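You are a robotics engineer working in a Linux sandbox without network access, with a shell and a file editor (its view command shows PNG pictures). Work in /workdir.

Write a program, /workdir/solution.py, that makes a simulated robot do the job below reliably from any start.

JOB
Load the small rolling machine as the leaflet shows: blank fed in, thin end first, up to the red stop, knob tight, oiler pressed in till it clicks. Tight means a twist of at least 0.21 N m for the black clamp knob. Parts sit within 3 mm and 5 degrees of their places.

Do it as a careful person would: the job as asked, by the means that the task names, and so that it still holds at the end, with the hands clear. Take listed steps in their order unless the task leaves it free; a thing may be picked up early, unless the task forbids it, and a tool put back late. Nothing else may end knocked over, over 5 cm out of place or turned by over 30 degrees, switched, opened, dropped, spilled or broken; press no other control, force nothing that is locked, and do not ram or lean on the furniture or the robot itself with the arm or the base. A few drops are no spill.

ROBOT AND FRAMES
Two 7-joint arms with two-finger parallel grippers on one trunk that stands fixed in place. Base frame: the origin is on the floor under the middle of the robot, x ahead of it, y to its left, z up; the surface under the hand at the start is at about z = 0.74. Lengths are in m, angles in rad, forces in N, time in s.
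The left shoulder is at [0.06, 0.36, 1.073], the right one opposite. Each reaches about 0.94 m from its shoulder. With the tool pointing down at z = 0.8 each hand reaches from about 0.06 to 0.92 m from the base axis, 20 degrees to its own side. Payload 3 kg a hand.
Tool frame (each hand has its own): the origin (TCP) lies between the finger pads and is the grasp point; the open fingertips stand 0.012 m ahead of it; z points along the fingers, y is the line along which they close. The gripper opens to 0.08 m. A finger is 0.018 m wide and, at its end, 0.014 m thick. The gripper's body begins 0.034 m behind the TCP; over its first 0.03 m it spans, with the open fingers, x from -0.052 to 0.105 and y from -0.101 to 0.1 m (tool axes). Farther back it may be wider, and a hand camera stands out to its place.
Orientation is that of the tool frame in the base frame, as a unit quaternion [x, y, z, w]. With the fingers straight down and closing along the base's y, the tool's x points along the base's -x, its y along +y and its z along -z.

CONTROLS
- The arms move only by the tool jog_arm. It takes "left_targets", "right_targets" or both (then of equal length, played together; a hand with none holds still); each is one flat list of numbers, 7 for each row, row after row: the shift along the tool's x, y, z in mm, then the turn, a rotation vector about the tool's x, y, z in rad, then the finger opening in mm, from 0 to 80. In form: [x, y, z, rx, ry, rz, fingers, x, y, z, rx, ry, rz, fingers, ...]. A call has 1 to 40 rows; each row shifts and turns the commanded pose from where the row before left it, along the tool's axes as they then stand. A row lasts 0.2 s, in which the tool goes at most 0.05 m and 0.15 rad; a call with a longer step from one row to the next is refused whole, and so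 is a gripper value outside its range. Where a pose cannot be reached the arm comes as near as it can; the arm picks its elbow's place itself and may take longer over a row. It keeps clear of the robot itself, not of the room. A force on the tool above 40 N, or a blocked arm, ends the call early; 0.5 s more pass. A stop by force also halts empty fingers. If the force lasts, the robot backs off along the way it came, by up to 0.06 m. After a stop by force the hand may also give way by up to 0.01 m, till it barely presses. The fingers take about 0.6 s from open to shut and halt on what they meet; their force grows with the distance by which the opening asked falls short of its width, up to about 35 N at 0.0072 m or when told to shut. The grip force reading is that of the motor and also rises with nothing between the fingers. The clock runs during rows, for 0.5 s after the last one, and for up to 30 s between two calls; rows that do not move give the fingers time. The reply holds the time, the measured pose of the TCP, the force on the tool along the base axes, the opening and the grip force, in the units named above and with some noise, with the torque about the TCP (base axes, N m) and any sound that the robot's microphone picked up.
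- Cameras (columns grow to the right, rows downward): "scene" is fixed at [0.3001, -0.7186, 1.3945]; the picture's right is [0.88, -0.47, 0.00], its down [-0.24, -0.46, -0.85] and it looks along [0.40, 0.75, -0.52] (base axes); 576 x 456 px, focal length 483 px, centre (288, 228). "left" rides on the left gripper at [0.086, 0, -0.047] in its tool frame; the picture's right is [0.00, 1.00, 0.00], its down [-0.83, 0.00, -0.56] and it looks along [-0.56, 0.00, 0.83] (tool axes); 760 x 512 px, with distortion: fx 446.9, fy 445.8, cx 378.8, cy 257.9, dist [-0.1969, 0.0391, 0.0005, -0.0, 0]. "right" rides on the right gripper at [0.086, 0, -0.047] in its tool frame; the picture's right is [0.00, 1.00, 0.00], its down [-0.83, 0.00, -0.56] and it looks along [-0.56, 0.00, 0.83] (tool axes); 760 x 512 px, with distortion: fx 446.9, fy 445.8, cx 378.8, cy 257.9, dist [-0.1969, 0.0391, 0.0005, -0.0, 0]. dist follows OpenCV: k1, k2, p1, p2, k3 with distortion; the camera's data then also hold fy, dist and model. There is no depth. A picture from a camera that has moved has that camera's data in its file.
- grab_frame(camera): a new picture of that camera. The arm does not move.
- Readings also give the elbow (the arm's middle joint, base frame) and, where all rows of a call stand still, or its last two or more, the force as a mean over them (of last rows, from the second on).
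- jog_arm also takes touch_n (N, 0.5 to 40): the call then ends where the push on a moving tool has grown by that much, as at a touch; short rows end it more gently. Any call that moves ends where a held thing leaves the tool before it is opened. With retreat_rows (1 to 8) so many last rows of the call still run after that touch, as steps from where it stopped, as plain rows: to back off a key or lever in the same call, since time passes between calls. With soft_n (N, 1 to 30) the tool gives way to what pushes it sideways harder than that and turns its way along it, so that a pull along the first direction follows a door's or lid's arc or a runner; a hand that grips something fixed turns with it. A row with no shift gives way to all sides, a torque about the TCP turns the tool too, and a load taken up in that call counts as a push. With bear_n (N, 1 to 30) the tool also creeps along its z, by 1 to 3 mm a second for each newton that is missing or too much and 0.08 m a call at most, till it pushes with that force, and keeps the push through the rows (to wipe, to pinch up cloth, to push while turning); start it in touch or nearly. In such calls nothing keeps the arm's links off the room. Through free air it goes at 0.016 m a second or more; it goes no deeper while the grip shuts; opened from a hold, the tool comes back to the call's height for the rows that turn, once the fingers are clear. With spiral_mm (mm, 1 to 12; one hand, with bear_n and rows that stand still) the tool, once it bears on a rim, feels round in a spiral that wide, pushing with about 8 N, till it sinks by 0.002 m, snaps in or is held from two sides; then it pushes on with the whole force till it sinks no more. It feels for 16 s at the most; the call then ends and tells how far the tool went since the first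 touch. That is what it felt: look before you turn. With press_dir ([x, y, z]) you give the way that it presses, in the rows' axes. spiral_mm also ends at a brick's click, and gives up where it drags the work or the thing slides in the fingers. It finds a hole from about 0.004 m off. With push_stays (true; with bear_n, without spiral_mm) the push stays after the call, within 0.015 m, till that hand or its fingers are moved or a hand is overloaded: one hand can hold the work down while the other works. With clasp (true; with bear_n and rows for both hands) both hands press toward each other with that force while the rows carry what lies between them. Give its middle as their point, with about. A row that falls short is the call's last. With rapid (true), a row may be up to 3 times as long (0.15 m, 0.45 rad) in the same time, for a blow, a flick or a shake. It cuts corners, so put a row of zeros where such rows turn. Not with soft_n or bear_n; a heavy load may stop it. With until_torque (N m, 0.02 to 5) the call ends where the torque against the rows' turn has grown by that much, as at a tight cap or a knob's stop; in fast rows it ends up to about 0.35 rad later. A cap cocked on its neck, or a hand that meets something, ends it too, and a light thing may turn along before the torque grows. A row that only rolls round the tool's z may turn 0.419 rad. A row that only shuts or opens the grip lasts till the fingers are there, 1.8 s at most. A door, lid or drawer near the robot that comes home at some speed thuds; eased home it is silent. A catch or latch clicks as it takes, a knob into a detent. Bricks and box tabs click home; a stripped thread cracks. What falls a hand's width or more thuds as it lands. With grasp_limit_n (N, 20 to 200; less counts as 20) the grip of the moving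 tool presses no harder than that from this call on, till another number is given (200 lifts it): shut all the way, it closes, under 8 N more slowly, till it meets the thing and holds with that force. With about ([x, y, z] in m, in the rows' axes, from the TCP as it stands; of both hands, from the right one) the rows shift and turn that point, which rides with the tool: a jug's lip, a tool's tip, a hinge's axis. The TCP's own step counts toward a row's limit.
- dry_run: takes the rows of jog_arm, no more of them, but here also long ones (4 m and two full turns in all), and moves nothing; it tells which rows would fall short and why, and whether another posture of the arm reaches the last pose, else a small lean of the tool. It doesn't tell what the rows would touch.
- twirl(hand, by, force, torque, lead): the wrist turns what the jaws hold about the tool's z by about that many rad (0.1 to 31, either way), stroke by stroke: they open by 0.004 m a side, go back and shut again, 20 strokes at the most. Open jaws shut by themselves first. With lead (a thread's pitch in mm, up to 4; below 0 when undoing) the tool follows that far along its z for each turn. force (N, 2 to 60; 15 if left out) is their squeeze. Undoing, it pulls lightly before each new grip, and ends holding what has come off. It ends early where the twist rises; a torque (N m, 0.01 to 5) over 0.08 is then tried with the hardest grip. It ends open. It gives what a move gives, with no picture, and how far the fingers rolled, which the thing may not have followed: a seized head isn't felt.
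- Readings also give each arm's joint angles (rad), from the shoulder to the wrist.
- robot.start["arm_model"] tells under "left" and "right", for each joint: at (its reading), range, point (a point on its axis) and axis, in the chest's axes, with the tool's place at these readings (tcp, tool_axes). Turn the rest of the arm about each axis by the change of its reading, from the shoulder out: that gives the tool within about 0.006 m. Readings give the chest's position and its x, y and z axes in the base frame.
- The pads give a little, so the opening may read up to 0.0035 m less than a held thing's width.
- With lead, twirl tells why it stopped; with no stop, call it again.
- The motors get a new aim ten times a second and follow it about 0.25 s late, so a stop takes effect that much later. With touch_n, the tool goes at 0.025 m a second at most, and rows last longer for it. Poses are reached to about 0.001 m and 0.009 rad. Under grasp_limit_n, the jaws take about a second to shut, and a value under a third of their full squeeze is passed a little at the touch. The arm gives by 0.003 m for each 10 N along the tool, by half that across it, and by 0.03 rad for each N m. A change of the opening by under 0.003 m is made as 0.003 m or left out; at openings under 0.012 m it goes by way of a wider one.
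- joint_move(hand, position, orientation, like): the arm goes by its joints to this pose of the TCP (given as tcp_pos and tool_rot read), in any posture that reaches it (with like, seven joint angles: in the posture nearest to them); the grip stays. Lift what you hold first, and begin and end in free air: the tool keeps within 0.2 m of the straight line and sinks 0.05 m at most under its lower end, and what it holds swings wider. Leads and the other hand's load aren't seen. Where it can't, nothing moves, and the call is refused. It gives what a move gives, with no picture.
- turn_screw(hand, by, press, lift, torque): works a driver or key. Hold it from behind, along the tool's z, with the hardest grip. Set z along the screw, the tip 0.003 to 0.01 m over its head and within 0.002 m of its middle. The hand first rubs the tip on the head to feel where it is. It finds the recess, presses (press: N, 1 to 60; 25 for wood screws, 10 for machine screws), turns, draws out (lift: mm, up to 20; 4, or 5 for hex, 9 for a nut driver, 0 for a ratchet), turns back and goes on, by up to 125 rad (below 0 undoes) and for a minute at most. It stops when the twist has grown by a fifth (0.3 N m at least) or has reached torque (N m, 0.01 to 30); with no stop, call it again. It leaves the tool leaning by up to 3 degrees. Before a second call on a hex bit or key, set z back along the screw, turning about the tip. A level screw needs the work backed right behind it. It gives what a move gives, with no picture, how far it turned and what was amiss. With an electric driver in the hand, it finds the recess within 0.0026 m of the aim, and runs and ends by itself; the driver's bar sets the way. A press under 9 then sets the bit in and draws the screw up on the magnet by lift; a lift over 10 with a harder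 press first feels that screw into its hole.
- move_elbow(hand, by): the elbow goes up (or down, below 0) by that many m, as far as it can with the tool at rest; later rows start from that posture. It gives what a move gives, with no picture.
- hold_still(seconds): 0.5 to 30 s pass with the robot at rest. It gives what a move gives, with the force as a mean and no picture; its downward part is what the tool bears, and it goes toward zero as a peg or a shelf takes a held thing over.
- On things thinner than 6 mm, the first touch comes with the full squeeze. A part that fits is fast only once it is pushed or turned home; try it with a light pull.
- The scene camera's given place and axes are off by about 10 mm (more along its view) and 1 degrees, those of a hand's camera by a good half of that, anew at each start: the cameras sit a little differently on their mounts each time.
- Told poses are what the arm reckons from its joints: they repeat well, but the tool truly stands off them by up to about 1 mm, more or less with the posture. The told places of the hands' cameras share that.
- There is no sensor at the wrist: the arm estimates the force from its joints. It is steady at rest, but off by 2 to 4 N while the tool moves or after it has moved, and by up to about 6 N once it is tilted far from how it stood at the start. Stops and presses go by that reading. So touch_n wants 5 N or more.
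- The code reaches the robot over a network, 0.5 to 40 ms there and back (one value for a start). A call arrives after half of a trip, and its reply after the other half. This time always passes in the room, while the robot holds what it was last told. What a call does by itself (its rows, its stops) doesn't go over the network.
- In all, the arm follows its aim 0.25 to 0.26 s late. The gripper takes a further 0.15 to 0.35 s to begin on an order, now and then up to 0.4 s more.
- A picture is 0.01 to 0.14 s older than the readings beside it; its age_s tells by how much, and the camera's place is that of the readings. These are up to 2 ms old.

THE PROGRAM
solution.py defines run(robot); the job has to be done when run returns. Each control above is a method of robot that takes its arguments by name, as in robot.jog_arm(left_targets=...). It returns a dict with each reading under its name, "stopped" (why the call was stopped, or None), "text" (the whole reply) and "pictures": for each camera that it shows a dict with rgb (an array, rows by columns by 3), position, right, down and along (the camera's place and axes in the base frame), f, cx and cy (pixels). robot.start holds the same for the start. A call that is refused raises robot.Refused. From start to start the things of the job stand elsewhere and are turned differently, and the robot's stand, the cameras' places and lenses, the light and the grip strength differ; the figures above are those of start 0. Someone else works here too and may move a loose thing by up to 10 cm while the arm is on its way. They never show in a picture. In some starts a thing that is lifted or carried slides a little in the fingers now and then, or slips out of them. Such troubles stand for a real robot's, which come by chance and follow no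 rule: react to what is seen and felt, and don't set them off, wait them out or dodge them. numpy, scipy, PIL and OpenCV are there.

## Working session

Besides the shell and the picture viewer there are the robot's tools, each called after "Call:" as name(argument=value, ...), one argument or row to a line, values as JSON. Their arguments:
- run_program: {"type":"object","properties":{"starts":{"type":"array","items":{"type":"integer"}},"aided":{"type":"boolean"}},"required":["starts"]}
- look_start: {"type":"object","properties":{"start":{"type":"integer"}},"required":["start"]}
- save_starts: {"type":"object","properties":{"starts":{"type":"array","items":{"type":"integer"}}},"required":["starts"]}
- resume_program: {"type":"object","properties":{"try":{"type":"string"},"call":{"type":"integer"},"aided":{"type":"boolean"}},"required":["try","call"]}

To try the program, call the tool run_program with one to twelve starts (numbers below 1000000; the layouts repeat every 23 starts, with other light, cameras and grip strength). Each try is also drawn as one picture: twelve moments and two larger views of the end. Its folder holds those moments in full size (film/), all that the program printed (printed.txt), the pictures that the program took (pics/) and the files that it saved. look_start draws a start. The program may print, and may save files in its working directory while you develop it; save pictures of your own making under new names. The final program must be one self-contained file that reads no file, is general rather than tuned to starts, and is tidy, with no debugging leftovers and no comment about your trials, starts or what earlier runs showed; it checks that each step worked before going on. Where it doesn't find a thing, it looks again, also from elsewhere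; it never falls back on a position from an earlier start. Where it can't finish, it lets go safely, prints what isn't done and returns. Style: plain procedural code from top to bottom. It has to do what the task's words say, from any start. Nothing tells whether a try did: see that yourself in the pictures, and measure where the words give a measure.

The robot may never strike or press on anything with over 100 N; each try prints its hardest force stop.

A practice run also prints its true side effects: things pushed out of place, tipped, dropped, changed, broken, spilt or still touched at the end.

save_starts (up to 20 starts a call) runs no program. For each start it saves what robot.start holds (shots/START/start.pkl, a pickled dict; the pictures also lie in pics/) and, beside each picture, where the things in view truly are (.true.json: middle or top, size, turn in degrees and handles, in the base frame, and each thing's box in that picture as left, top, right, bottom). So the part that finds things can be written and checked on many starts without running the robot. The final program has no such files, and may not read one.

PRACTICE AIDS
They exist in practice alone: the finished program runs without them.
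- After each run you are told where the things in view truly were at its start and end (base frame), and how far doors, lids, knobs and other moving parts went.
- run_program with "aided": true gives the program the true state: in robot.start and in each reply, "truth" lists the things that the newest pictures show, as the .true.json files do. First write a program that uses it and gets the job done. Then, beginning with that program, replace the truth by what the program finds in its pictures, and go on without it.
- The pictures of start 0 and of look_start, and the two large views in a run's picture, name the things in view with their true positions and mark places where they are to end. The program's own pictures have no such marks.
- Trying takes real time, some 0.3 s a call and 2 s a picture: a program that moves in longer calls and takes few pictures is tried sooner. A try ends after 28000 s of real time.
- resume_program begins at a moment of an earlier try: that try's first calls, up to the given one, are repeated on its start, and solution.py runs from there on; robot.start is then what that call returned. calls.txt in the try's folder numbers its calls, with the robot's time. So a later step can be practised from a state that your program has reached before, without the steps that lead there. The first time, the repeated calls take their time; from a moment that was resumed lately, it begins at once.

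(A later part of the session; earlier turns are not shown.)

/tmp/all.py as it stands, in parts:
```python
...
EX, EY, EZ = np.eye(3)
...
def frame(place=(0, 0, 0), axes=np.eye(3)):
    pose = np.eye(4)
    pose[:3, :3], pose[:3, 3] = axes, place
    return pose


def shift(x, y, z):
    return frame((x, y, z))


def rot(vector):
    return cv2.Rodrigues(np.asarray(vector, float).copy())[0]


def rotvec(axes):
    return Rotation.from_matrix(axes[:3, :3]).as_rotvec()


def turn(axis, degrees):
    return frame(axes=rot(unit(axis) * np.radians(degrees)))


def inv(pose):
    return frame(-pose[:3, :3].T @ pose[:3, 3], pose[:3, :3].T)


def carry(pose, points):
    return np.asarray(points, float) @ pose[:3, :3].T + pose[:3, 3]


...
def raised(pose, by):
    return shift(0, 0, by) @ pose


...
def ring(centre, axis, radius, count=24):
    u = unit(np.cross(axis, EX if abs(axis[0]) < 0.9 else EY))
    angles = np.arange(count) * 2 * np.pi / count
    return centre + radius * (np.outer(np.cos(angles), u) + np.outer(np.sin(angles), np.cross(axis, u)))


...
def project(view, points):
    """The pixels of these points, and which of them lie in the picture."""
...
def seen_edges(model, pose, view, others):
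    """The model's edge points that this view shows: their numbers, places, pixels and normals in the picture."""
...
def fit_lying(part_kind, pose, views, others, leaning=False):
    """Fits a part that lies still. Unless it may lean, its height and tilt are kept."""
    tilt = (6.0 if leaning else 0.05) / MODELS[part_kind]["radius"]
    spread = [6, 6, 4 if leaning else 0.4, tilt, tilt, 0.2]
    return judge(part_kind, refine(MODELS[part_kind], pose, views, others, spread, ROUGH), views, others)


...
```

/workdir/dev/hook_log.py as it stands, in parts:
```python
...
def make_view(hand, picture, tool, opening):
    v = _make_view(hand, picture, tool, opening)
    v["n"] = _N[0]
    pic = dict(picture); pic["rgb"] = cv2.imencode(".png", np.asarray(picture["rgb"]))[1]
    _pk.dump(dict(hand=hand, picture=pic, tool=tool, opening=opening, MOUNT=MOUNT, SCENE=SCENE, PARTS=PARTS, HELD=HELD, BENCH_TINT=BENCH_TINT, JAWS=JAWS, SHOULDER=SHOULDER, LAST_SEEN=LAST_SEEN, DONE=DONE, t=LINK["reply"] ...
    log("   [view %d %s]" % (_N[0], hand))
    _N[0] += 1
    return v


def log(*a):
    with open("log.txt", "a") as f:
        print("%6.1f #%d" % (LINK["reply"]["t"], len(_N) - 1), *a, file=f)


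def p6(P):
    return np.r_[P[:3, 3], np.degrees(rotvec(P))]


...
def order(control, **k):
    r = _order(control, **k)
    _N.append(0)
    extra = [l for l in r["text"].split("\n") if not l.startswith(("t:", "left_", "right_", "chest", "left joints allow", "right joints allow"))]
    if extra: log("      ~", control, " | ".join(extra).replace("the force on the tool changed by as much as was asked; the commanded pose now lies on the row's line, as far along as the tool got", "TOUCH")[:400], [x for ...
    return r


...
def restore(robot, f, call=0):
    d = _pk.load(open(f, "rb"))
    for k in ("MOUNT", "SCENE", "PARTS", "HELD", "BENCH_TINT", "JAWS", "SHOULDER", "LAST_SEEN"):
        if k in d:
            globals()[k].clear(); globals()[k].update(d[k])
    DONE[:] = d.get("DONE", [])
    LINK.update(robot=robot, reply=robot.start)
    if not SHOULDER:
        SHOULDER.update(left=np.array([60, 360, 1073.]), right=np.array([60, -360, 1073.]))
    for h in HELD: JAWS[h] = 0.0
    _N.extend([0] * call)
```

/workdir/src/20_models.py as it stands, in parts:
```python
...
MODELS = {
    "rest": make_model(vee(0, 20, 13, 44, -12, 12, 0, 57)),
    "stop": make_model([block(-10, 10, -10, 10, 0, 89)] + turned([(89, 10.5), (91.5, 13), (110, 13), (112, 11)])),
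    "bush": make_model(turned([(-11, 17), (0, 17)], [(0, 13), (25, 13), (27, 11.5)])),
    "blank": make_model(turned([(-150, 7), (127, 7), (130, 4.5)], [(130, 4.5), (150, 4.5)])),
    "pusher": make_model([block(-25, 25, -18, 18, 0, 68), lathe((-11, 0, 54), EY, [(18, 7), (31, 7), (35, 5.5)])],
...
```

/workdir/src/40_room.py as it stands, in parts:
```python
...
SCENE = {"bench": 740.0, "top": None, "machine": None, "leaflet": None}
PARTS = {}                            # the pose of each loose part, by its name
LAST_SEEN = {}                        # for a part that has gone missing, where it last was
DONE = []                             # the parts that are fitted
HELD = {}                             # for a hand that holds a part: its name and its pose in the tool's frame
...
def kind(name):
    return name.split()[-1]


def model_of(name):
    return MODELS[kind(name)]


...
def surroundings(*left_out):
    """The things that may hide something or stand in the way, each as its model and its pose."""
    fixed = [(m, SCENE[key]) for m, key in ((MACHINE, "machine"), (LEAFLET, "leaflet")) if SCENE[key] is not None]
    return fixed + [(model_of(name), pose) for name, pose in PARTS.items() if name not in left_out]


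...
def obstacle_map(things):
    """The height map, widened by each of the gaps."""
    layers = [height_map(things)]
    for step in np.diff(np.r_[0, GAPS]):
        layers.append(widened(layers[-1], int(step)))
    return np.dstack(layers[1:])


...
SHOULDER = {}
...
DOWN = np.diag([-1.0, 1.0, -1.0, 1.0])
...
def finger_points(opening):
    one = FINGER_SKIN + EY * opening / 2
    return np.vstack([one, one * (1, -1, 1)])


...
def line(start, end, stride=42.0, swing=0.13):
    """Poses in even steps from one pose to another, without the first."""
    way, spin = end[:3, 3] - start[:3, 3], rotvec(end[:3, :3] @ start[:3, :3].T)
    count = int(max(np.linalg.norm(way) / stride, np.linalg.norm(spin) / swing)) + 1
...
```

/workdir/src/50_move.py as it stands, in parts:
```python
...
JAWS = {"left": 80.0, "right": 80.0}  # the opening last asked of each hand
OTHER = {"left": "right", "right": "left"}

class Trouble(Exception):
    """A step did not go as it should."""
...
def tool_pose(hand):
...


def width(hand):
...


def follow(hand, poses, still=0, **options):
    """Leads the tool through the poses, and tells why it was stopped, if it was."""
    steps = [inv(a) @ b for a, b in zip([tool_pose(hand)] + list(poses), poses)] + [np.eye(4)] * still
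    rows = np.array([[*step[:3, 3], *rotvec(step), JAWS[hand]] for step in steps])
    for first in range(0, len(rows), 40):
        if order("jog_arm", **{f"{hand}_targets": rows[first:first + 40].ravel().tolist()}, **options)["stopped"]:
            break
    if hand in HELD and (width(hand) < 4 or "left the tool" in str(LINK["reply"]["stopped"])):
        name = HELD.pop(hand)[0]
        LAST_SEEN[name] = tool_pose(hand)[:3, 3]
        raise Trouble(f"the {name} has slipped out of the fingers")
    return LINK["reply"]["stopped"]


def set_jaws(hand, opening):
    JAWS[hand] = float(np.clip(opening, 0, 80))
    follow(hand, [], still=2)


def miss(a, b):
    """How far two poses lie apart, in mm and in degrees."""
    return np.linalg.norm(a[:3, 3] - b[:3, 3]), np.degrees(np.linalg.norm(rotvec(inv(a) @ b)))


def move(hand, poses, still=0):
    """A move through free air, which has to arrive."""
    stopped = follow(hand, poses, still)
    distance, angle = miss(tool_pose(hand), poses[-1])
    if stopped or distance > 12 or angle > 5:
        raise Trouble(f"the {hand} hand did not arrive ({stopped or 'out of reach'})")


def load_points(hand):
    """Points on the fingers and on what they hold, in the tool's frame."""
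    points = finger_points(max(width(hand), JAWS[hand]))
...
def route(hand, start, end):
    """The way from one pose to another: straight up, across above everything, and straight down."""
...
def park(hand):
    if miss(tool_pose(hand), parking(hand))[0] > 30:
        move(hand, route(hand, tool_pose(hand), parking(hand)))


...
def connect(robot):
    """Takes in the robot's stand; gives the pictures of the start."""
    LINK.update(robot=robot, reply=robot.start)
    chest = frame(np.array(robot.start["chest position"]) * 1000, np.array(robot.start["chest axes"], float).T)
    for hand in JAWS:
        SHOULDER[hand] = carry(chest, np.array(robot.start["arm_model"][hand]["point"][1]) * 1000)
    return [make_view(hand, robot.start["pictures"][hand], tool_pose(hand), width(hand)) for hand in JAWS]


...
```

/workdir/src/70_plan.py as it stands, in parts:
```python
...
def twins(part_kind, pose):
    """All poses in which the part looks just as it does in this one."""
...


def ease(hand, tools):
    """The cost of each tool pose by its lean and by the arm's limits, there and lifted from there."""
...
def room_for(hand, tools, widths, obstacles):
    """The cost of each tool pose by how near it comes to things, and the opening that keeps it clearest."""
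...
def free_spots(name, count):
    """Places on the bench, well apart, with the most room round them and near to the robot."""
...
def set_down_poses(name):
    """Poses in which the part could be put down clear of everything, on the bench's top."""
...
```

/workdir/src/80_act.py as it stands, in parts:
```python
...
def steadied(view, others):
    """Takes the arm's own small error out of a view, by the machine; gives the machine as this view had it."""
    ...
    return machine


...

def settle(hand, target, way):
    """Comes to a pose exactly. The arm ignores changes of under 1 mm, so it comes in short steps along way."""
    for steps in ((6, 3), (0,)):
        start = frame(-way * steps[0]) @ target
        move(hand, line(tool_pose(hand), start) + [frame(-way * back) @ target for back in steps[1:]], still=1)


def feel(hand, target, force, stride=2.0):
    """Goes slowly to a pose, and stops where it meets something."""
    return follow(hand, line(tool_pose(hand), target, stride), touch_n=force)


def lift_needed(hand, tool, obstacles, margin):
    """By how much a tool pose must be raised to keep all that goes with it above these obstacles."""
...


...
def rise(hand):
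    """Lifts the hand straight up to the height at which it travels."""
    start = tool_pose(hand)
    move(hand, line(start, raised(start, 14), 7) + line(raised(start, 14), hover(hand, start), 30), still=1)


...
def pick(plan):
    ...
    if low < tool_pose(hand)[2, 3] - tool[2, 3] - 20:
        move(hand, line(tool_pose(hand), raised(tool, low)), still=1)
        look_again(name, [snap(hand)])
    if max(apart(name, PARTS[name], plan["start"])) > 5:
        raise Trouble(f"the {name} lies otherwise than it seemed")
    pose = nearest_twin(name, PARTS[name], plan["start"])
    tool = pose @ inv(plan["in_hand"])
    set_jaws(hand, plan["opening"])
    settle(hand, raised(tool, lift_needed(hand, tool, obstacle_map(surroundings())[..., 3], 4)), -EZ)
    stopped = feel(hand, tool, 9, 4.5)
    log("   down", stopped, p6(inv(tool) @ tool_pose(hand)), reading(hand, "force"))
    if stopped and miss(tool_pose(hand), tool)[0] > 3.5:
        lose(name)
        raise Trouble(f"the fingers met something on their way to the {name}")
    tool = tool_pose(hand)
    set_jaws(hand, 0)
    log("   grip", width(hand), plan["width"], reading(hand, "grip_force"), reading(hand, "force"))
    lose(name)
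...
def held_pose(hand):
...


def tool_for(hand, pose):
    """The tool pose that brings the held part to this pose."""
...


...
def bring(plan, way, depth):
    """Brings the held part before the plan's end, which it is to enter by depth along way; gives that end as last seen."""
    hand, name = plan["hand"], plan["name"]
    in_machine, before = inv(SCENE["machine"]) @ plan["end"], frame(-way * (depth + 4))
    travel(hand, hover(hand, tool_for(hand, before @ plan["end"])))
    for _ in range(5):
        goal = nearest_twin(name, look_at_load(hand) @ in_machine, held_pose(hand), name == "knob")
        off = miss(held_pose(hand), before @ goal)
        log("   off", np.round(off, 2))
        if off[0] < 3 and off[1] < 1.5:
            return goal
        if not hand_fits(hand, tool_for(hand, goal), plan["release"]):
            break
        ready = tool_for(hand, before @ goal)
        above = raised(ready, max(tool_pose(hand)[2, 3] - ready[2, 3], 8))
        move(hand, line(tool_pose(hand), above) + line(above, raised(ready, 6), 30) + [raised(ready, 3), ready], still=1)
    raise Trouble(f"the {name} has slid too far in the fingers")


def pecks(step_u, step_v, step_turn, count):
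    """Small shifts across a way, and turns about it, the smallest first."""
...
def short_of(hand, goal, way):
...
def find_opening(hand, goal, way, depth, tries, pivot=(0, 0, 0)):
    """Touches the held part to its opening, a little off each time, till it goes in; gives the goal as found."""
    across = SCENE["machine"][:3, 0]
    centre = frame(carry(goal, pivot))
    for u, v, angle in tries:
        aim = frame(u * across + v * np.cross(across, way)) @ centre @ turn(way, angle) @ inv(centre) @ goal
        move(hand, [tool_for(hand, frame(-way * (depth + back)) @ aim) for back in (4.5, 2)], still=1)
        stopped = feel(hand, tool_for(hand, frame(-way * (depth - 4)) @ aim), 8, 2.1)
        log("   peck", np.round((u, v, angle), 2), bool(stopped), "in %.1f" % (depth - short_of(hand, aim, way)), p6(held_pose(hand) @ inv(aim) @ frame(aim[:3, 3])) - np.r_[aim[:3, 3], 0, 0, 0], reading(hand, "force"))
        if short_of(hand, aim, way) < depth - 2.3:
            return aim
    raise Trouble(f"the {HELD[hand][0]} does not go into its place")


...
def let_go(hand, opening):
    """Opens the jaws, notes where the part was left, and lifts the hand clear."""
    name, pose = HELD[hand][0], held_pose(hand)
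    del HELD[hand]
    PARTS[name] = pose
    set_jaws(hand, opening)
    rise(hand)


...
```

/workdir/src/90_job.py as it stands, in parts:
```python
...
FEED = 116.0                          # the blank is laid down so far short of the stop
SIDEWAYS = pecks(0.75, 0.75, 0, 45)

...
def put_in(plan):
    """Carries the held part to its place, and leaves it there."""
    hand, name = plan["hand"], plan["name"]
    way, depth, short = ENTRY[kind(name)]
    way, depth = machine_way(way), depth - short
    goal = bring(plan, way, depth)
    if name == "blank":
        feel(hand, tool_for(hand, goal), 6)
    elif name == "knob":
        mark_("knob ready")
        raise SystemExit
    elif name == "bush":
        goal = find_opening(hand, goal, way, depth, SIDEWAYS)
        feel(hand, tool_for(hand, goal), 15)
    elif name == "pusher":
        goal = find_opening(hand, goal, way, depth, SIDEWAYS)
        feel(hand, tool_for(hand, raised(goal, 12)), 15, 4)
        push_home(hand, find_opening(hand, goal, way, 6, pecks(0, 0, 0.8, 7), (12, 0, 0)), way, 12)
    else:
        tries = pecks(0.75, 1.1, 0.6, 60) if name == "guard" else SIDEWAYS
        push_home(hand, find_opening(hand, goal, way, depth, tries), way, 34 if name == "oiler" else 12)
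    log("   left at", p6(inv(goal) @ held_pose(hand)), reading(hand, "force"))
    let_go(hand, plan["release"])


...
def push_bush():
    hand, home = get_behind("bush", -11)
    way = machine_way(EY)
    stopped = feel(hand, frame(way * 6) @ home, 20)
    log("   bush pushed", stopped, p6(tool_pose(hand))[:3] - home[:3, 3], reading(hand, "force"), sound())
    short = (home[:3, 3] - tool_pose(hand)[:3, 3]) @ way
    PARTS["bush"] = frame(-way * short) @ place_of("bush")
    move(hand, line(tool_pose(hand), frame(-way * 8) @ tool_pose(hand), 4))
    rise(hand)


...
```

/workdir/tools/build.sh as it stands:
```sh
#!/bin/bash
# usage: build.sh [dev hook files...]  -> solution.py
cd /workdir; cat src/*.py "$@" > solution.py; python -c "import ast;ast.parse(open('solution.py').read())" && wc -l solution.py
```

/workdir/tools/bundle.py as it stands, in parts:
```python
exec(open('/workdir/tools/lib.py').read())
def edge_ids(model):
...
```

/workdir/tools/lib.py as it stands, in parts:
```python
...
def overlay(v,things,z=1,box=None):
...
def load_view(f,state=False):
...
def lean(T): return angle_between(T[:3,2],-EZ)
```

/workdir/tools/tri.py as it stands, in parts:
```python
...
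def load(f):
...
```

```bash
cd /workdir && cat > tools/lg <<'E'
#!/bin/bash
# lg RUN [from-pattern]
f=$(ls -d /workdir/runs/$1*)/log.txt
grep -v "\[view\|~ jog_arm stopped in row [0-9]* ([a-z]* hand): TOUCH \[\]" $f | sed 's/  */ /g; s/\[ /[/g; s/ \]/]/g' | awk -v p="$2" 'p==""||index($0,p){f=1} f' | cut -c1-${3:-170}
E
chmod +x tools/lg; tools/lg 013 | awk '/peck/{n++; if(n>14 && n%6) next} {print}' | head -90
```

```text
 39.5 #22 [784.25 0.49 739.8 -0.01 0.02 0.17] [array([8.99, 6.74, -11.74, -0.54, 0.26, -0.59]), array([7.56, -0.84, -6.48, -0.24, -0.39, -0.57])]
 39.5 #22 find pusher 0.80 378 [619.24 -398.24 740.48 0. 0.05 110.86]
 39.5 #22 find stop 0.59 222 [570.26 180.87 740.69 0.01 0.02 85.7]
 39.5 #22 find front rest 0.74 424 [572.12 -9. 740.63 0.04 0. 101.32]
 39.5 #22 find rear rest 0.73 194 [532.92 129.39 740.85 0.03 0.02 15.37]
 39.5 #22 find guard 0.49 444 [775.38 -489.17 739.66 0.01 0.01 38.99]
 39.5 #22 find blank 0.80 1473 [684.93 -220.24 765.6 0.19 -127.2 -127.19]
 39.5 #22 find bush 0.61 377 [603.51 -145.38 757.04 56.98 -99.07 -84.63]
 39.5 #22 find oiler 0.48 241 [582.76 -292.55 753.11 89.31 -13.19 -13.19]
 39.5 #22 find knob 0.63 205 [573.81 -246.2 741.21 -0.01 -0.01 10.19]
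 39.5 #22 ===== front rest call 22
 39.5 #22 plan front rest right direct 2.9 detour inf
 77.7 #25 again front rest 0.71 [573.17 -8.87 740.41 0.02 -0.01 101.45] [1.07 0.13]
 77.7 #25 review bush 0.68 [1.1 0.1]
 79.1 #27 again front rest 0.58 [573.16 -8.67 740.18 0.01 -0.01 101.51] [0.31 0.06]
 83.1 #31 down None [0.43 -0.17 0.72 -0.12 -0.05 0.11] [0.1 0. -0.1]
 84.9 #32 grip 39.699999999999996 40 38.8 [-0.3 -0.7 0.]
 90.7 #35 in hand front rest 0.53 0.67 [0.62 -0.59 -0.75 0.03 -0.01 0.02] [1.3 -0.46 -1.39 0.07 -1.44 -0.04]
 90.7 #35 machine [0.86 -1.08 0.9] [-0. -0. -0.04]
 90.7 #35 off [113.63 1.73]
 93.1 #37 in hand front rest 0.66 0.67 [0.32 -0.19 0.22 0. 0.01 0.02] [0.16 -0.19 0.28 0.01 0.39 0.03]
 93.1 #37 machine [0.94 -1.21 0.76] [0.01 0.02 -0.05]
 93.1 #37 off [0.71 0.52]
 95.7 #39 peck [0. 0. 0.] False in 4.5 [-0.09 0.86 1.52 0.3 0.04 0.06] [-0.7 1. -1.1]
 96.8 #40 home False short 0.9 [-1.8 0.9 4.5] None
 96.8 #41 in hand front rest 0.59 0.63 [-0.17 0.23 0.13 -0.03 0.01 0.03] [-0.34 0.21 0.59 -0.05 1.34 0.05]
 96.8 #41 machine [0.81 -1.17 1.03] [0.02 0.01 -0.07]
 96.8 #41 left at [-0.02 -1.01 0.81 -0.37 0.01 0.02] [-1.8 0.9 4.5]
 100.7 #43 ===== finish front rest call 43
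 100.7 #43 ===== rear rest call 43
 100.7 #43 plan rear rest right direct 3.6 detour inf
 104.3 #45 again rear rest 0.73 [534.43 129.06 740.58 0.04 0.02 15.05] [1.58 0.32]
 104.3 #45 review stop 0.80 [1.7 0.2]
 105.7 #47 again rear rest 0.61 [534.71 129.29 740.63 0.05 0.02 15.12] [0.37 0.07]
 109.7 #51 down None [-0.57 0.11 -0.38 0.19 -0.07 -0.24] [-1. -0.8 -0.4]
 111.0 #52 grip 39.699999999999996 40 38.5 [-1.1 -0.9 -0.3]
 116.6 #55 in hand rear rest 0.54 0.62 [-0.42 -0.49 -0.31 -0.07 -0.02 0.06] [0.14 -0.46 -0.84 -0.04 -1.12 0.02]
 116.6 #55 machine [0.78 -0.77 0.68] [-0.03 0.03 -0.06]
 116.6 #55 off [113.91 0.32]
 119.0 #57 in hand rear rest 0.56 0.58 [0.01 0.12 0.05 -0.01 -0.01 -0.03] [0.44 0.06 -0.24 -0.07 -0.77 0.04]
 119.0 #57 machine [0.66 -1.16 0.69] [0.01 0.01 -0.05]
 119.0 #57 off [1.05 0.48]
 121.5 #59 peck [0. 0. 0.] False in 4.2 [-0.23 0.45 1.85 -0.07 -0.04 -0.07] [-0.7 1.2 -2.]
 122.6 #60 home False short 0.0 [-1. 3.1 3.3] None
 122.6 #61 in hand rear rest 0.59 0.59 [0.4 -0.27 -0.16 -0.12 0. 0.03] [0.38 -0.26 -0.17 -0.11 0.3 0.04]
 122.6 #61 machine [0.65 -1.29 0.81] [-0.01 -0. -0.04]
 122.6 #61 left at [-0.42 -0.2 0.13 -0.25 -0.23 0.02] [-1. 3.1 3.3]
 126.4 #63 ===== finish rear rest call 63
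 126.4 #63 ===== stop call 63
 126.4 #63 plan stop left direct 2.9 detour inf
 135.4 #66 again stop 0.51 [569.5 180.97 740.16 0.05 0.06 85.2] [0.9 0.5]
 139.9 #70 down None [-0.21 0.2 0.31 -0.05 0.19 0.26] [-0.2 0.8 0.6]
 141.4 #71 grip 25.4 26 39.1 [0.2 0.3 0.7]
 146.2 #74 in hand stop 0.72 0.75 [-1.91 -0.33 1.75 0.17 -0.05 -0.] [-1.69 -0.31 1.57 0.19 -0.48 -0.04]
 146.2 #74 machine [-1.91 0.84 0.28] [-0.16 0.15 0.]
 146.2 #74 off [106.67 0.18]
 148.6 #76 in hand stop 0.47 0.54 [0.16 0.15 0.06 0.01 -0.01 0.03] [0.58 0.21 -0.49 0.04 -1.22 -0.12]
 148.6 #76 machine [-0.61 0.37 -1.31] [-0. 0.11 0.15]
 148.6 #76 off [1.52 0.34]
 151.2 #78 peck [0. 0. 0.] False in -0.2 [-0.15 0.45 12.2 0.28 0.01 0.11] [-1.4 -3.5 6.4]
 153.9 #80 peck [-0.75 0. 0.] True in 0.6 [-0.07 -1.06 11.42 -0.46 0.21 -0.4] [0.8 -3.8 -1.2]
 156.7 #82 peck [0.75 0. 0.] True in -0.4 [0.32 0.79 12.4 0.19 -0.23 0.21] [0.6 -2.8 -0.2]
 158.9 #84 peck [0. -0.75 0.] False in 5.3 [-0.67 -0.82 6.73 -0.47 0.41 0.07] [0.4 -5. -2.1]
 160.5 #85 home False short 0.1 [-1. -3. 1.] None
 160.5 #86 in hand stop 0.30 0.36 [0.42 -0.08 -0.57 -0. -0.01 0.06] [1.21 0.04 -1.24 -0. -0.71 0.04]
 160.5 #86 slid stop 0.36 [2.24 0.06 -1.83 0. -0.4 -0.01]
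 160.5 #86 machine [-0.72 1.68 0.5] [-0.09 0.03 -0.06]
 160.5 #86 left at [-0.44 -1.2 0.6 0.02 0.23 -0.05] [-1. -3. 1.]
 164.5 #88 ===== finish stop call 88
 164.5 #88 ===== bush call 88
 164.5 #88 plan bush right direct 4.4 detour inf
 179.7 #91 again bush 0.79 [604.27 -145.45 756.99 56.99 -99.06 -84.62] [0.77 0.02]
 179.7 #91 review knob 0.46 [1.3 1.9]
 181.3 #93 again bush 0.84 [604.37 -145.45 757.39 57.01 -99.07 -84.6] [0.41 0.02]
 185.4 #97 down None [-0.26 0.2 0.03 -0.05 -0.07 -0.47] [0. -0.2 0.4]
 187.5 #98 grip 33.2 34 38.9 [0.1 -0.2 0.5]
 192.9 #101 in hand bush 0.59 0.64 [-0.18 -0.08 -0.11 0. 0. 0.02] [-0.26 -0.08 -0.02 0. 1.1 0.01]
 192.9 #101 machine [0.95 -1.02 0.76] [-0.02 -0.02 -0.04]
 192.9 #101 off [88.27 0.3]
 195.0 #103 in hand bush 0.50 0.50 [-0.13 -0.3 0.14 0. 0. 0.] [-0.27 -0.3 0.22 0. 0.33 0.]
 195.0 #103 machine [-0.14 0.9 -0.45] [0.03 0.05 0.07]
 195.0 #103 off [2.05 0.46]
 197.5 #105 peck [0. 0. 0.] False in 0.5 [0.6 -17.48 2. 0.11 -0.12 -0.13] [0.8 -5. 0.2]
 199.8 #107 peck [-0.75 0. 0.] True in -0.7 [-0.69 -18.68 -2.71 0.03 0.09 0.07] [1.3 -1.5 -2.6]
 202.1 #109 peck [0.75 0. 0.] False in -0.4 [1.19 -18.4 -0.13 -0.23 -0.41 -0.34] [-0.8 -6.8 -1.3]
 204.5 #111 peck [0. -0.75 0.] True in -0.5 [-0.87 -18.48 -0.26 0.03 0.22 0.26] [1. -1.4 -2.6]
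 206.8 #113 peck [0. 0.75 0.] False in -0.0 [0.67 -18.01 0.39 -0.38 0.37 -0.12] [0.2 -7.6 -1.]
 209.0 #115 peck [-0.75 -0.75 0.] False in -0.3 [0.27 -18.27 -0.65 0.11 0.11 0.41] [-1. -11.1 -3.2]
 211.2 #117 peck [-0.75 0.75 0.] False in 1.1 [1.53 -16.89 2.23 -0.06 0.02 -0.02] [-0.5 -15.7 -0.2]
 213.3 #119 peck [0.75 -0.75 0.] False in 0.8 [0.02 -17.18 0.64 0.02 0.1 -0.01] [-1.9 -14.5 0.3]
```

```bash
cd /workdir && cat > dev/hook_b.py <<'E'


def run(robot):
    connect(robot)
    hand = "right"
    C = [tool_pose(hand)]
    def go(tag, poses, still=1, **k):
        steps = [inv(a) @ b for a, b in zip(C[:1] + list(poses), poses)] + [np.eye(4)] * still
        rows = np.array([[*s[:3, 3], *rotvec(s), 80] for s in steps])
        order("jog_arm", right_targets=rows.ravel().tolist(), **k)
        C[0] = poses[-1]
        m = tool_pose(hand)
        log(tag, m[:3, 3] - C[0][:3, 3], np.degrees(rotvec(m @ inv(C[0]))))
    def rel(x, y, z, rx=0, ry=0, rz=0):
        return frame(C[0][:3, 3] + (x, y, z), rot(np.radians([rx, ry, rz])) @ C[0][:3, :3])
    go("big", line(C[0], shift(760, -100, 980) @ turn(EY, -12) @ turn(EZ, 70) @ DOWN))
    for d in [(0, 0, 0), (0, 0, -3), (0, 0, -3), (0, 0, -3, .3), (0, 0, -3), (0, 0, -3, .3), (0, 0, 3, 0, .3), (0, 0, 3, 0, .3), (0, 0, 3, 0, 0, .3), (0, 0, 3, 0, 0, .3),
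              (.6, 0, -3), (0, .6, -3), (-.6, 0, 3), (0, -.6, 3), (0, 0, -1.5), (0, 0, -1.5), (0, 0, 2), (0, 0, 2), (0, 0, -6), (0, 0, 6), (0, 3, 0), (0, 3, 0), (0, -3, 0), (0, -3, 0),
              (0, 0, 0, 1), (0, 0, 0, -1), (0, 0, 0, 0, 1.5), (0, 0, 0, 0, -1.5), (0, 0, 0, 0, 0, 2), (0, 0, 0, 0, 0, -2), (0, 0, 3, 0, 0, 4), (0, 0, -3, 0, 0, -4)]:
        go(d, [rel(*d)])
    for k in range(3):
        go("line", line(C[0], rel(10, 5, -20, 1, 1, 1), 2), still=0, touch_n=10)
        go("line", line(C[0], rel(-10, -5, 20, -1, -1, -1), 30))
    go("far", line(C[0], rel(200, 0, 0)))
    go("back", line(C[0], rel(-200, 0, 0)))
    go("3", [rel(0, 0, 3)])
E
tools/build.sh dev/hook_log.py dev/hook_b.py
```

```text
1814 solution.py
```

Call:
run_program(
  starts=[6],
)

```text
start 6: the program ran to its end; ended at 49 s after 42 calls; force stops 0; side effects: none; picture: runs/014_start6/film.png
truly, at the start (base frame, m): green vee rest middle [0.573, -0.009, 0.769], turned 11.0 degrees; green vee rest middle [0.534, 0.13, 0.769], turned -75.0 degrees; red depth stop middle [0.571, 0.181, 0.796], turned -93.0 degrees; bronze guide bush middle [0.597, -0.141, 0.756], turned -30.0 degrees; short steel blank middle [0.685, -0.22, 0.766], turned -90.0 degrees; blue pusher block middle [0.611, -0.401, 0.774], turned 21.0 degrees; clear die guard middle [0.775, -0.489, 0.803], turned -51.0 degrees; black clamp knob middle [0.574, -0.246, 0.752], turned 99.0 degrees; brass drip oiler middle [0.576, -0.314, 0.752], turned 73.0 degrees
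truly, at the end (base frame, m): green vee rest middle [0.573, -0.009, 0.769], turned 11.0 degrees; green vee rest middle [0.534, 0.13, 0.769], turned -75.0 degrees; red depth stop middle [0.571, 0.181, 0.796], turned -93.0 degrees; bronze guide bush middle [0.597, -0.141, 0.756], turned -30.0 degrees; short steel blank middle [0.685, -0.22, 0.766], turned -90.0 degrees; blue pusher block middle [0.611, -0.401, 0.774], turned 21.0 degrees; clear die guard middle [0.775, -0.489, 0.803], turned -51.0 degrees; black clamp knob middle [0.574, -0.246, 0.752], turned 99.0 degrees; brass drip oiler middle [0.576, -0.314, 0.752], turned 73.0 degrees; leaflet middle [1.072, -0.199, 0.873], turned -97.0 degrees
```

```bash
cd /workdir && tools/lg 014 "" 260
```

```text
 3.5 #1 big [-0.1 -0.1 0.] [0.14 0.19 0.05]
 4.4 #2 (0, 0, 0) [-0.3 -0.3 -0.1] [0.14 0.19 0.05]
 5.3 #3 (0, 0, -3) [-0.4 -0.2 0.1] [0.14 0.19 0.05]
 6.3 #4 (0, 0, -3) [-0.2 -0.2 0.1] [0.14 0.19 0.05]
 7.2 #5 (0, 0, -3, 0.3) [-0.5 -0.1 0.3] [-0.16 0.19 0.05]
 8.1 #6 (0, 0, -3) [-0.2 0.2 -0.3] [-0.23 0.29 0.04]
 9.0 #7 (0, 0, -3, 0.3) [-0.2 0.4 0.2] [0.05 0.26 0.01]
 9.9 #8 (0, 0, 3, 0, 0.3) [-0.3 0.4 0.7] [0.05 -0.04 0.01]
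 10.8 #9 (0, 0, 3, 0, 0.3) [-0.4 0.2 0.1] [-0.02 0.18 -0.06]
 11.8 #10 (0, 0, 3, 0, 0, 0.3) [-0.5 0.3 0.] [-0.01 0.08 0.21]
 12.7 #11 (0, 0, 3, 0, 0, 0.3) [-0.2 0.3 0.1] [-0.01 0.08 -0.09]
 13.6 #12 (0.6, 0, -3) [0.2 0.4 -0.3] [-0.01 0.08 -0.09]
 14.5 #13 (0, 0.6, -3) [0.2 0. 0.2] [-0.01 0.08 -0.09]
 15.4 #14 (-0.6, 0, 3) [0.1 -0.2 0.5] [-0.01 0.08 -0.09]
 16.3 #15 (0, -0.6, 3) [0.1 0.3 0.1] [-0.01 0.08 -0.09]
 17.2 #16 (0, 0, -1.5) [-0.2 0.2 0.6] [-0.01 0.08 -0.09]
 18.2 #17 (0, 0, -1.5) [0. 0.4 -0.1] [-0.01 0.08 -0.09]
 19.1 #18 (0, 0, 2) [0. 0.3 0.1] [-0.01 0.08 -0.09]
 20.0 #19 (0, 0, 2) [0. 0.6 0.2] [-0.01 0.08 -0.09]
 20.9 #20 (0, 0, -6) [0.1 0.6 0.2] [-0.01 0.08 -0.09]
 21.8 #21 (0, 0, 6) [-0.1 0.4 0.3] [-0.01 0.08 -0.09]
 22.7 #22 (0, 3, 0) [-0.1 0.3 0.] [-0.01 0.08 -0.09]
 23.7 #23 (0, 3, 0) [-0.7 0.1 0.2] [-0.01 0.08 -0.09]
 24.6 #24 (0, -3, 0) [-0.1 0.1 0.2] [-0.01 0.08 -0.09]
 25.5 #25 (0, -3, 0) [0.1 0. 0.2] [-0.01 0.08 -0.09]
 26.4 #26 (0, 0, 0, 1) [-0.1 0.2 0.1] [-0.15 0.25 -0.09]
 27.3 #27 (0, 0, 0, -1) [0.1 0.2 0.4] [-0.01 0.08 -0.09]
 28.2 #28 (0, 0, 0, 0, 1.5) [-0.6 0.3 0.5] [-0.14 -0.25 0.]
 29.1 #29 (0, 0, 0, 0, -1.5) [-0.9 0.3 0.4] [-0.04 -0.08 -0.09]
 30.1 #30 (0, 0, 0, 0, 0, 2) [-0.2 0. 0.5] [0.02 -0.07 -0.04]
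 31.0 #31 (0, 0, 0, 0, 0, -2) [-0.3 0.5 0.8] [0.04 -0.02 0.08]
 31.9 #32 (0, 0, 3, 0, 0, 4) [-0.2 -0.3 0.2] [-0.03 -0.11 0.1]
 32.8 #33 (0, 0, -3, 0, 0, -4) [0.1 -0.2 0.1] [0.04 -0.02 0.08]
 35.7 #34 line [-0.3 -0.3 0.] [-0.11 -0.36 -0.01]
 36.6 #35 line [-0.5 -0.8 0.6] [-0.02 0.07 0.07]
 39.6 #36 line [-0.8 -0.8 0.] [-0.21 -0.01 -0.08]
 40.5 #37 line [-0.5 -0.4 0.4] [-0.13 -0.15 -0.1]
 43.4 #38 line [-0.4 -0.7 0.2] [-0.17 0.14 -0.16]
 44.3 #39 line [-0.7 -0.9 0.5] [-0.04 -0.08 -0.09]
 46.1 #40 ~ jog_arm right hand out of reach, approached as far as the arm can: row 3 (row 3: the arm is stretched; short by 0.021 m and 0.0 rad) ['right hand out of reach, approached as far as the arm can']
 46.1 #40 far [-101.5 -1.4 -0.3] [-0.01 0.08 -0.09]
 48.4 #41 back [-101.8 -0.9 0.3] [-0.04 -0.08 -0.09]
 49.3 #42 3 [-101.5 -0.9 -0.4] [-0.04 -0.08 -0.09]
```

```bash
cd /workdir
python - <<'E'
s=open('src/50_move.py').read()
a=s.index('def follow(');b=s.index('def set_jaws')
s=s[:a]+'''def follow(hand, poses, still=0, **options):
    """Leads the tool through the poses, and tells why it was stopped, if it was."""
    path = [AIM[hand]] + list(poses)
    steps = [inv(a) @ b for a, b in zip(path, poses)] + [np.eye(4)] * still
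    rows = np.array([[*step[:3, 3], *rotvec(step), JAWS[hand]] for step in steps])
    AIM[hand] = path[-1]
    for first in range(0, len(rows), 40):
        reply = order("jog_arm", **{f"{hand}_targets": rows[first:first + 40].ravel().tolist()}, **options)
        if "row's line" in reply["text"]:
            on_line = [pose for a, b in zip(path, poses) for pose in [a] + line(a, b, 0.1, 0.002)]
            AIM[hand] = min(on_line, key=lambda pose, now=tool_pose(hand): np.hypot(*miss(pose, now)))
        elif reply["stopped"] or "out of reach" in reply["text"]:
            AIM[hand] = tool_pose(hand)
        else:
            continue
        break
    if hand in HELD and (width(hand) < 4 or "left the tool" in reply["text"]):
        name = HELD.pop(hand)[0]
        LAST_SEEN[name] = tool_pose(hand)[:3, 3]
        raise Trouble(f"the {name} has slipped out of the fingers")
    return reply["stopped"]


'''+s[b:]
s=s.replace('''        raise Trouble(f"the {hand} hand did not arrive ({stopped or 'out of reach'})")
''','''        raise Trouble(f"the {hand} hand did not arrive ({stopped or 'out of reach'})")
    now, aim = tool_pose(hand), AIM[hand]     # the arm rounds its aim; a larger gap is an error in the note of it
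    gap, twist = now[:3, 3] - aim[:3, 3], rotvec(now @ inv(aim))
    AIM[hand] = frame(now[:3, 3] - gap.clip(-0.6, 0.6), rot(-twist.clip(-0.006, 0.006)) @ now[:3, :3])
''')
s=s.replace('''OTHER = {''','''AIM = {}                              # the pose last asked of each hand
OTHER = {''')
s=s.replace('''    for hand in JAWS:
        SHOULDER[hand] =''','''    for hand in JAWS:
        AIM[hand] = tool_pose(hand)
        SHOULDER[hand] =''')
s=s.replace('route(hand, tool_pose(hand), ','route(hand, AIM[hand], ')
open('src/50_move.py','w').write(s)
s=open('src/80_act.py').read()
a=s.index('def settle(');b=s.index('def feel(')
s=s[:a]+s[b:]
s=s.replace('line(tool_pose(hand), ','line(AIM[hand], ')
s=s.replace('''    start = tool_pose(hand)
    move(hand, line(start''','''    start = AIM[hand]
    move(hand, line(start''')
s=s.replace('''    settle(hand, raised(tool, lift_needed(hand, tool, obstacle_map(surroundings())[..., 3], 4)), -EZ)
''','''    move(hand, line(AIM[hand], raised(tool, lift_needed(hand, tool, obstacle_map(surroundings())[..., 3], 4))))
''')
s=s.replace('''line(above, raised(ready, 6), 30) + [raised(ready, 3), ready], still=1)''','''line(above, raised(ready, 6), 30) + [ready], still=1)''')
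s=s.replace('''        move(hand, [tool_for(hand, frame(-way * (depth + back)) @ aim) for back in (4.5, 2)], still=1)
''','''        clear = frame(-way * (depth + 2.5 - short_of(hand, aim, way) + (AIM[hand] - tool_pose(hand))[:3, 3] @ way)) @ AIM[hand]
        move(hand, [clear, tool_for(hand, frame(-way * (depth + 2.5)) @ aim)])
''')
s=s.replace('''8, 2.1)''','''8, 2.2)''')
s=s.replace('''    name, pose = HELD[hand][0], held_pose(hand)
    del HELD[hand]
''','''    follow(hand, line(AIM[hand], tool_pose(hand)))
    name, pose = HELD[hand][0], held_pose(hand)
    del HELD[hand]
''')
open('src/80_act.py','w').write(s)
s=open('src/90_job.py').read()
s=s.replace('pecks(0.75, 0.75, 0, 45)','pecks(1, 1, 0, 37)').replace('pecks(0.75, 1.1, 0.6, 60)','pecks(1, 1, 0.57, 60)')
s=s.replace('line(tool_pose(hand), frame(-way * 8) @ tool_pose(hand), 4)','line(AIM[hand], frame(-way * 8) @ tool_pose(hand), 4)')
open('src/90_job.py','w').write(s)
s=open('dev/hook_log.py').read()
s=s.replace('LAST_SEEN=LAST_SEEN,','LAST_SEEN=LAST_SEEN, AIM=AIM,').replace('"SHOULDER", "LAST_SEEN"','"SHOULDER", "AIM", "LAST_SEEN"')
s=s.replace('''    if not SHOULDER:''','''    if not AIM:
        AIM.update({h: tool_pose(h) for h in JAWS})
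    if not SHOULDER:''')
open('dev/hook_log.py','w').write(s)
s=open('tools/lib.py').read()
s+='''
def load_state(f):
    d=pickle.load(open(f,'rb'))
    for k in ('MOUNT','SCENE','PARTS','HELD','BENCH_TINT','JAWS','AIM','LAST_SEEN'):
        if k in d: globals()[k].clear();globals()[k].update(d[k])
    DONE[:]=d.get('DONE',[])
def mark_(*a): pass
'''
open('tools/lib.py','w').write(s)
E
ls runs/013_start6/s*.pkl | tail -3; cat > /tmp/a.py <<'E'
exec(open('/workdir/tools/lib.py').read())
load_state(sorted(glob.glob('/workdir/runs/013_start6/s*.pkl'))[-1])
hand='right';name='bush'
print(free_spots(name,4))
poses = np.array([twin for pose in set_down_poses(name) for twin in twins(kind(name), pose)])
tools = poses @ inv(HELD[hand][1]);cost = ease(hand, tools);best = np.argsort(cost)[:150]
tight, openings = room_for(hand, tools[best], np.full(len(best), 33.), obstacle_map(surroundings()))
print(len(poses),cost[best][::20],tight[::20],p6(tools[best[0]]),p6(poses[best[0]]),p6(HELD[hand][1]))
print(carry(tools[best[0]],finger_points(41))[:,2].min())
E
python /tmp/a.py
```

```text
runs/013_start6/s197.pkl
runs/013_start6/s199.pkl
runs/013_start6/s201.pkl
[array([620., 284.]), array([680., 400.]), array([772., 308.]), array([596., -56.])]
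1872 [1.2  1.89 2.59 3.53 4.68 6.14 7.7   inf] [inf inf inf inf inf inf inf inf] [ 600.51  -64.87  757.08 -133.74   77.19   46.26] [599.95 -62.84 756.59 -98.94  57.12  84.5 ] [ -1.3   -0.53   1.64   0.02 -42.84  -0.  ]
742.0759611896231
```

```bash
cd /workdir && tools/lg 013 "#119" | grep -v "peck" | head -12;  tools/lg 013 "#119" | grep peck | awk 'NR%4==0'; cat > /tmp/a.py <<'E'
exec(open('/workdir/tools/lib.py').read())
ims=[]
fs=sorted(glob.glob('/workdir/runs/013_start6/v*.pkl'))
for f in (fs[-7],fs[-6],fs[-5]):
    v=load_view(f,True)
    things=surroundings()+[(model_of(nm),v['tool']@ih) for nm,ih in HELD.values()]
    print(f,p6(v['tool']),lean(v['tool']),[p6(ih) for nm,ih in HELD.values()])
    ims.append(overlay(v,things,2,(230,120,530,480)))
cv2.imwrite('/tmp/o.png',np.hstack(ims))
E
python /tmp/a.py
```

```text
 295.3 #193 TROUBLE the bush does not go into its place
 295.3 #193 ===== bush call 193
 297.2 #195 in hand bush 0.27 0.38 [0.19 -0.13 0.33 0. 0. 0.01] [2.28 0.92 1.68 -0.01 0.94 0.]
 297.2 #195 slid bush 0.58 [0.74 0.06 -5.81 0. 27.1 0.]
 297.2 #195 machine [1. -0.84 0.62] [-0.03 -0.02 -0.05]
 297.2 #195 TROUBLE there is no place to put the bush down
 297.2 #195 ===== bush call 195
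 299.7 #197 in hand bush 0.60 0.63 [0.2 -0.08 0.11 -0. -0. -0.] [1.03 -0.03 -0.78 0. -0.89 0.]
 299.7 #197 machine [0.98 -0.95 0.59] [-0.06 -0.03 -0.04]
 299.7 #197 TROUBLE there is no place to put the bush down
 299.7 #197 ===== bush call 197
 301.9 #199 in hand bush 0.58 0.59 [-0.09 -0.28 -0.22 0. -0. -0.] [0.2 -0.33 -0.71 -0. -1.03 0.]
 219.7 #125 peck [1.5 0. 0.] True in 0.9 [-1.1 -17.11 -0.65 -0.31 0.35 0.45] [0.2 -1.2 -2.8]
 228.6 #133 peck [-1.5 0.75 0.] False in 0.2 [0.23 -17.79 -0.69 -0.22 0.31 0.2] [-1.4 -6.5 -1.5]
 237.2 #141 peck [-0.75 1.5 0.] False in 1.1 [0.97 -16.89 0.38 -0.06 -0.08 -0.37] [0.3 -6.6 0.]
 245.8 #149 peck [-1.5 1.5 0.] False in 0.6 [0.28 -17.39 0.07 -0.14 -0.06 -0.03] [0.5 -8.1 -0.5]
 254.8 #157 peck [2.25 0. 0.] True in 0.8 [-0.15 -17.19 -0.01 0.02 -0.03 -0.19] [-0.3 -0.8 -1.4]
 264.1 #165 peck [-2.25 0.75 0.] True in 0.3 [0.06 -17.69 -0.48 -0.13 -0.01 -0.27] [1.3 -0.6 -2.6]
 272.6 #173 peck [-0.75 2.25 0.] False in 1.4 [0.99 -16.58 0.64 0.02 0.03 -0.51] [-1.2 -8. -0.4]
 281.9 #181 peck [-2.25 1.5 0.] False in 0.5 [0.25 -17.48 -0.02 -0.05 0.07 -0.26] [-0.5 -10.4 -2.3]
 290.8 #189 peck [-1.5 2.25 0.] False in 0.7 [0.65 -17.28 0.23 -0.06 0.34 0.04] [0.8 -7.7 -1.1]
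/workdir/runs/013_start6/v028.pkl [ 784.9   -57.8   900.5  -116.9   116.06   20.4 ] 19.87032412054988 [array([ -4.9 ,   0.  ,   5.86,   0.  , -69.93,   0.  ])]
/workdir/runs/013_start6/v029.pkl [ 784.8   -57.7   812.5  -116.41  116.58   20.24] 19.790785491508267 [array([ -5.08,  -0.08,   5.75,   0.01, -69.93,   0.01])]
/workdir/runs/013_start6/v030.pkl [ 785.    -49.1   900.   -116.48  116.14   21.39] 20.446979733820143 [array([ -5.21,  -0.39,   5.89,   0.02, -69.93,   0.01])]
```

View /tmp/o.png

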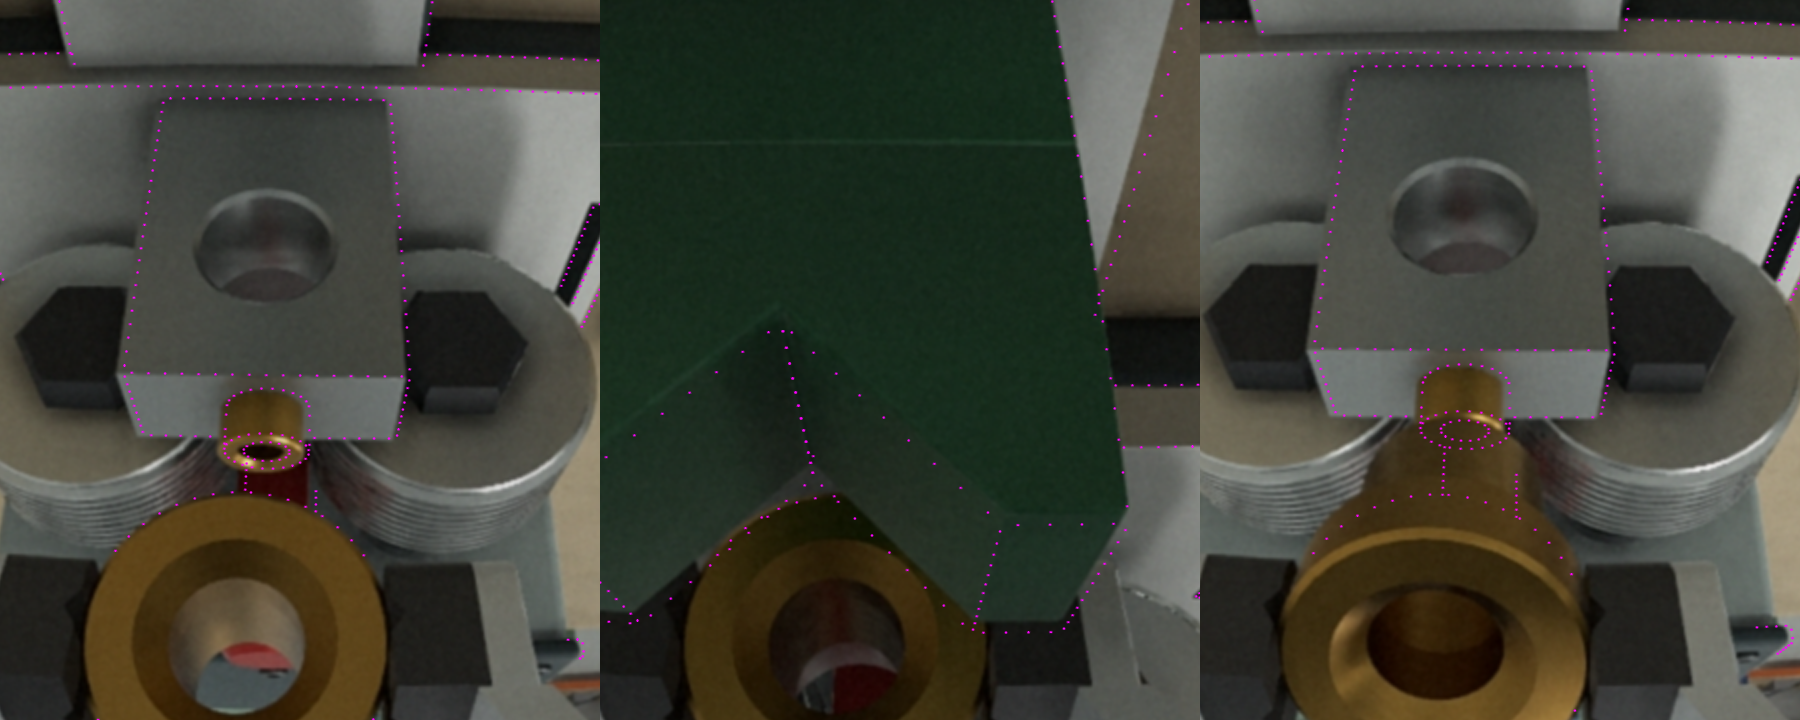

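```bash
cd /workdir && cat > tools/close.py <<'E'
exec(open('/workdir/tools/lib.py').read())
def draw(v,pts,z,box,im=None,col=(255,0,255)):
    if im is None: im=cv2.resize((v['rgb'].clip(0,255)/255)**0.7*255,None,fx=z,fy=z,interpolation=cv2.INTER_CUBIC).clip(0,255).astype(np.uint8)[:,:,::-1].copy()
    for a in project(v,pts)[0]: cv2.circle(im,tuple(np.round(((a+0.5)*z-0.5)*16).astype(int)),14,col,-1,cv2.LINE_AA,4)
    return im
def crop(im,z,box): return im[max(0,box[1]*z):box[3]*z,max(0,box[0]*z):box[2]*z]
def load(run,n):
    v=load_view(glob.glob(f'/workdir/runs/{run}*')[0]+f'/v{n:03d}.pkl',True)
    held=[(model_of(nm),v['tool']@ih) for nm,ih in HELD.values()]
    steadied(v,surroundings()[1:]+held)
    return v,held
def around(v,pts,m=12):
    p=project(v,pts)[0];return [int(x) for x in (*np.maximum(p.min(0)-m,0),*np.minimum(p.max(0)+m,(760,512)))]
def tile(ims,h=520):
    cv2.imwrite('/tmp/o.png',np.hstack([cv2.resize(i,None,fx=h/i.shape[0],fy=h/i.shape[0],interpolation=cv2.INTER_AREA) for i in ims]))
def show(v,model,pose,z=6,m=12,others=None):
    _,pts,_,_=seen_edges(model,pose,v,[] if others is None else others)
    return crop(draw(v,pts,z,None),z,around(v,carry(pose,model['corners']),m))
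E
cat > /tmp/a.py <<'E'
exec(open('/workdir/tools/close.py').read())
v,held=load('013',28)
M=SCENE['machine'];pts=carry(M,np.vstack([ring(np.array([0,-20,68.]),EY,14.5,40),ring(np.array([0,6,68.]),EY,13.3,40)]))
ims=[crop(draw(v,pts,8,None),8,around(v,pts))]
v,held=load('013',21);ims.append(show(v,MODELS['stop'],fit_lying('stop',PARTS['stop'],[v],[])['pose']))
v,held=load('013',22);ims.append(show(v,*held[0]))
v,held=load('013',13);ims.append(show(v,MODELS['rest'],fit_lying('rest',PARTS['front rest'],[v],[])['pose']))
v,held=load('013',27);ims.append(show(v,MODELS['bush'],fit_lying('bush',PARTS['bush'],[v],[])['pose']))
tile(ims,440)
E
python /tmp/a.py; grep "view" runs/013_start6/log.txt | sed -n 13,30p | tr -s ' ' | tr '\n' ' '
```

```text
 77.7 #25 [view 12 right]  77.7 #25 review bush 0.68 [1.1 0.1]  79.1 #27 [view 13 right]  90.7 #35 [view 14 right]  93.1 #37 [view 15 right]  96.8 #41 [view 16 right]  104.3 #45 [view 17 right]  104.3 #45 review stop 0.80 [1.7 0.2]  105.7 #47 [view 18 right]  116.6 #55 [view 19 right]  119.0 #57 [view 20 right]  122.6 #61 [view 21 right]  135.4 #66 [view 22 left]  146.2 #74 [view 23 left]  148.6 #76 [view 24 left]  160.5 #86 [view 25 left]  179.7 #91 [view 26 right]  179.7 #91 review knob 0.46 [1.3 1.9] Traceback (most recent call last):
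  File "/tmp/a.py", line 6, in <module>
    v,held=load('013',22);ims.append(show(v,*held[0]))
                                             ~~~~^^^
IndexError: list index out of range
```

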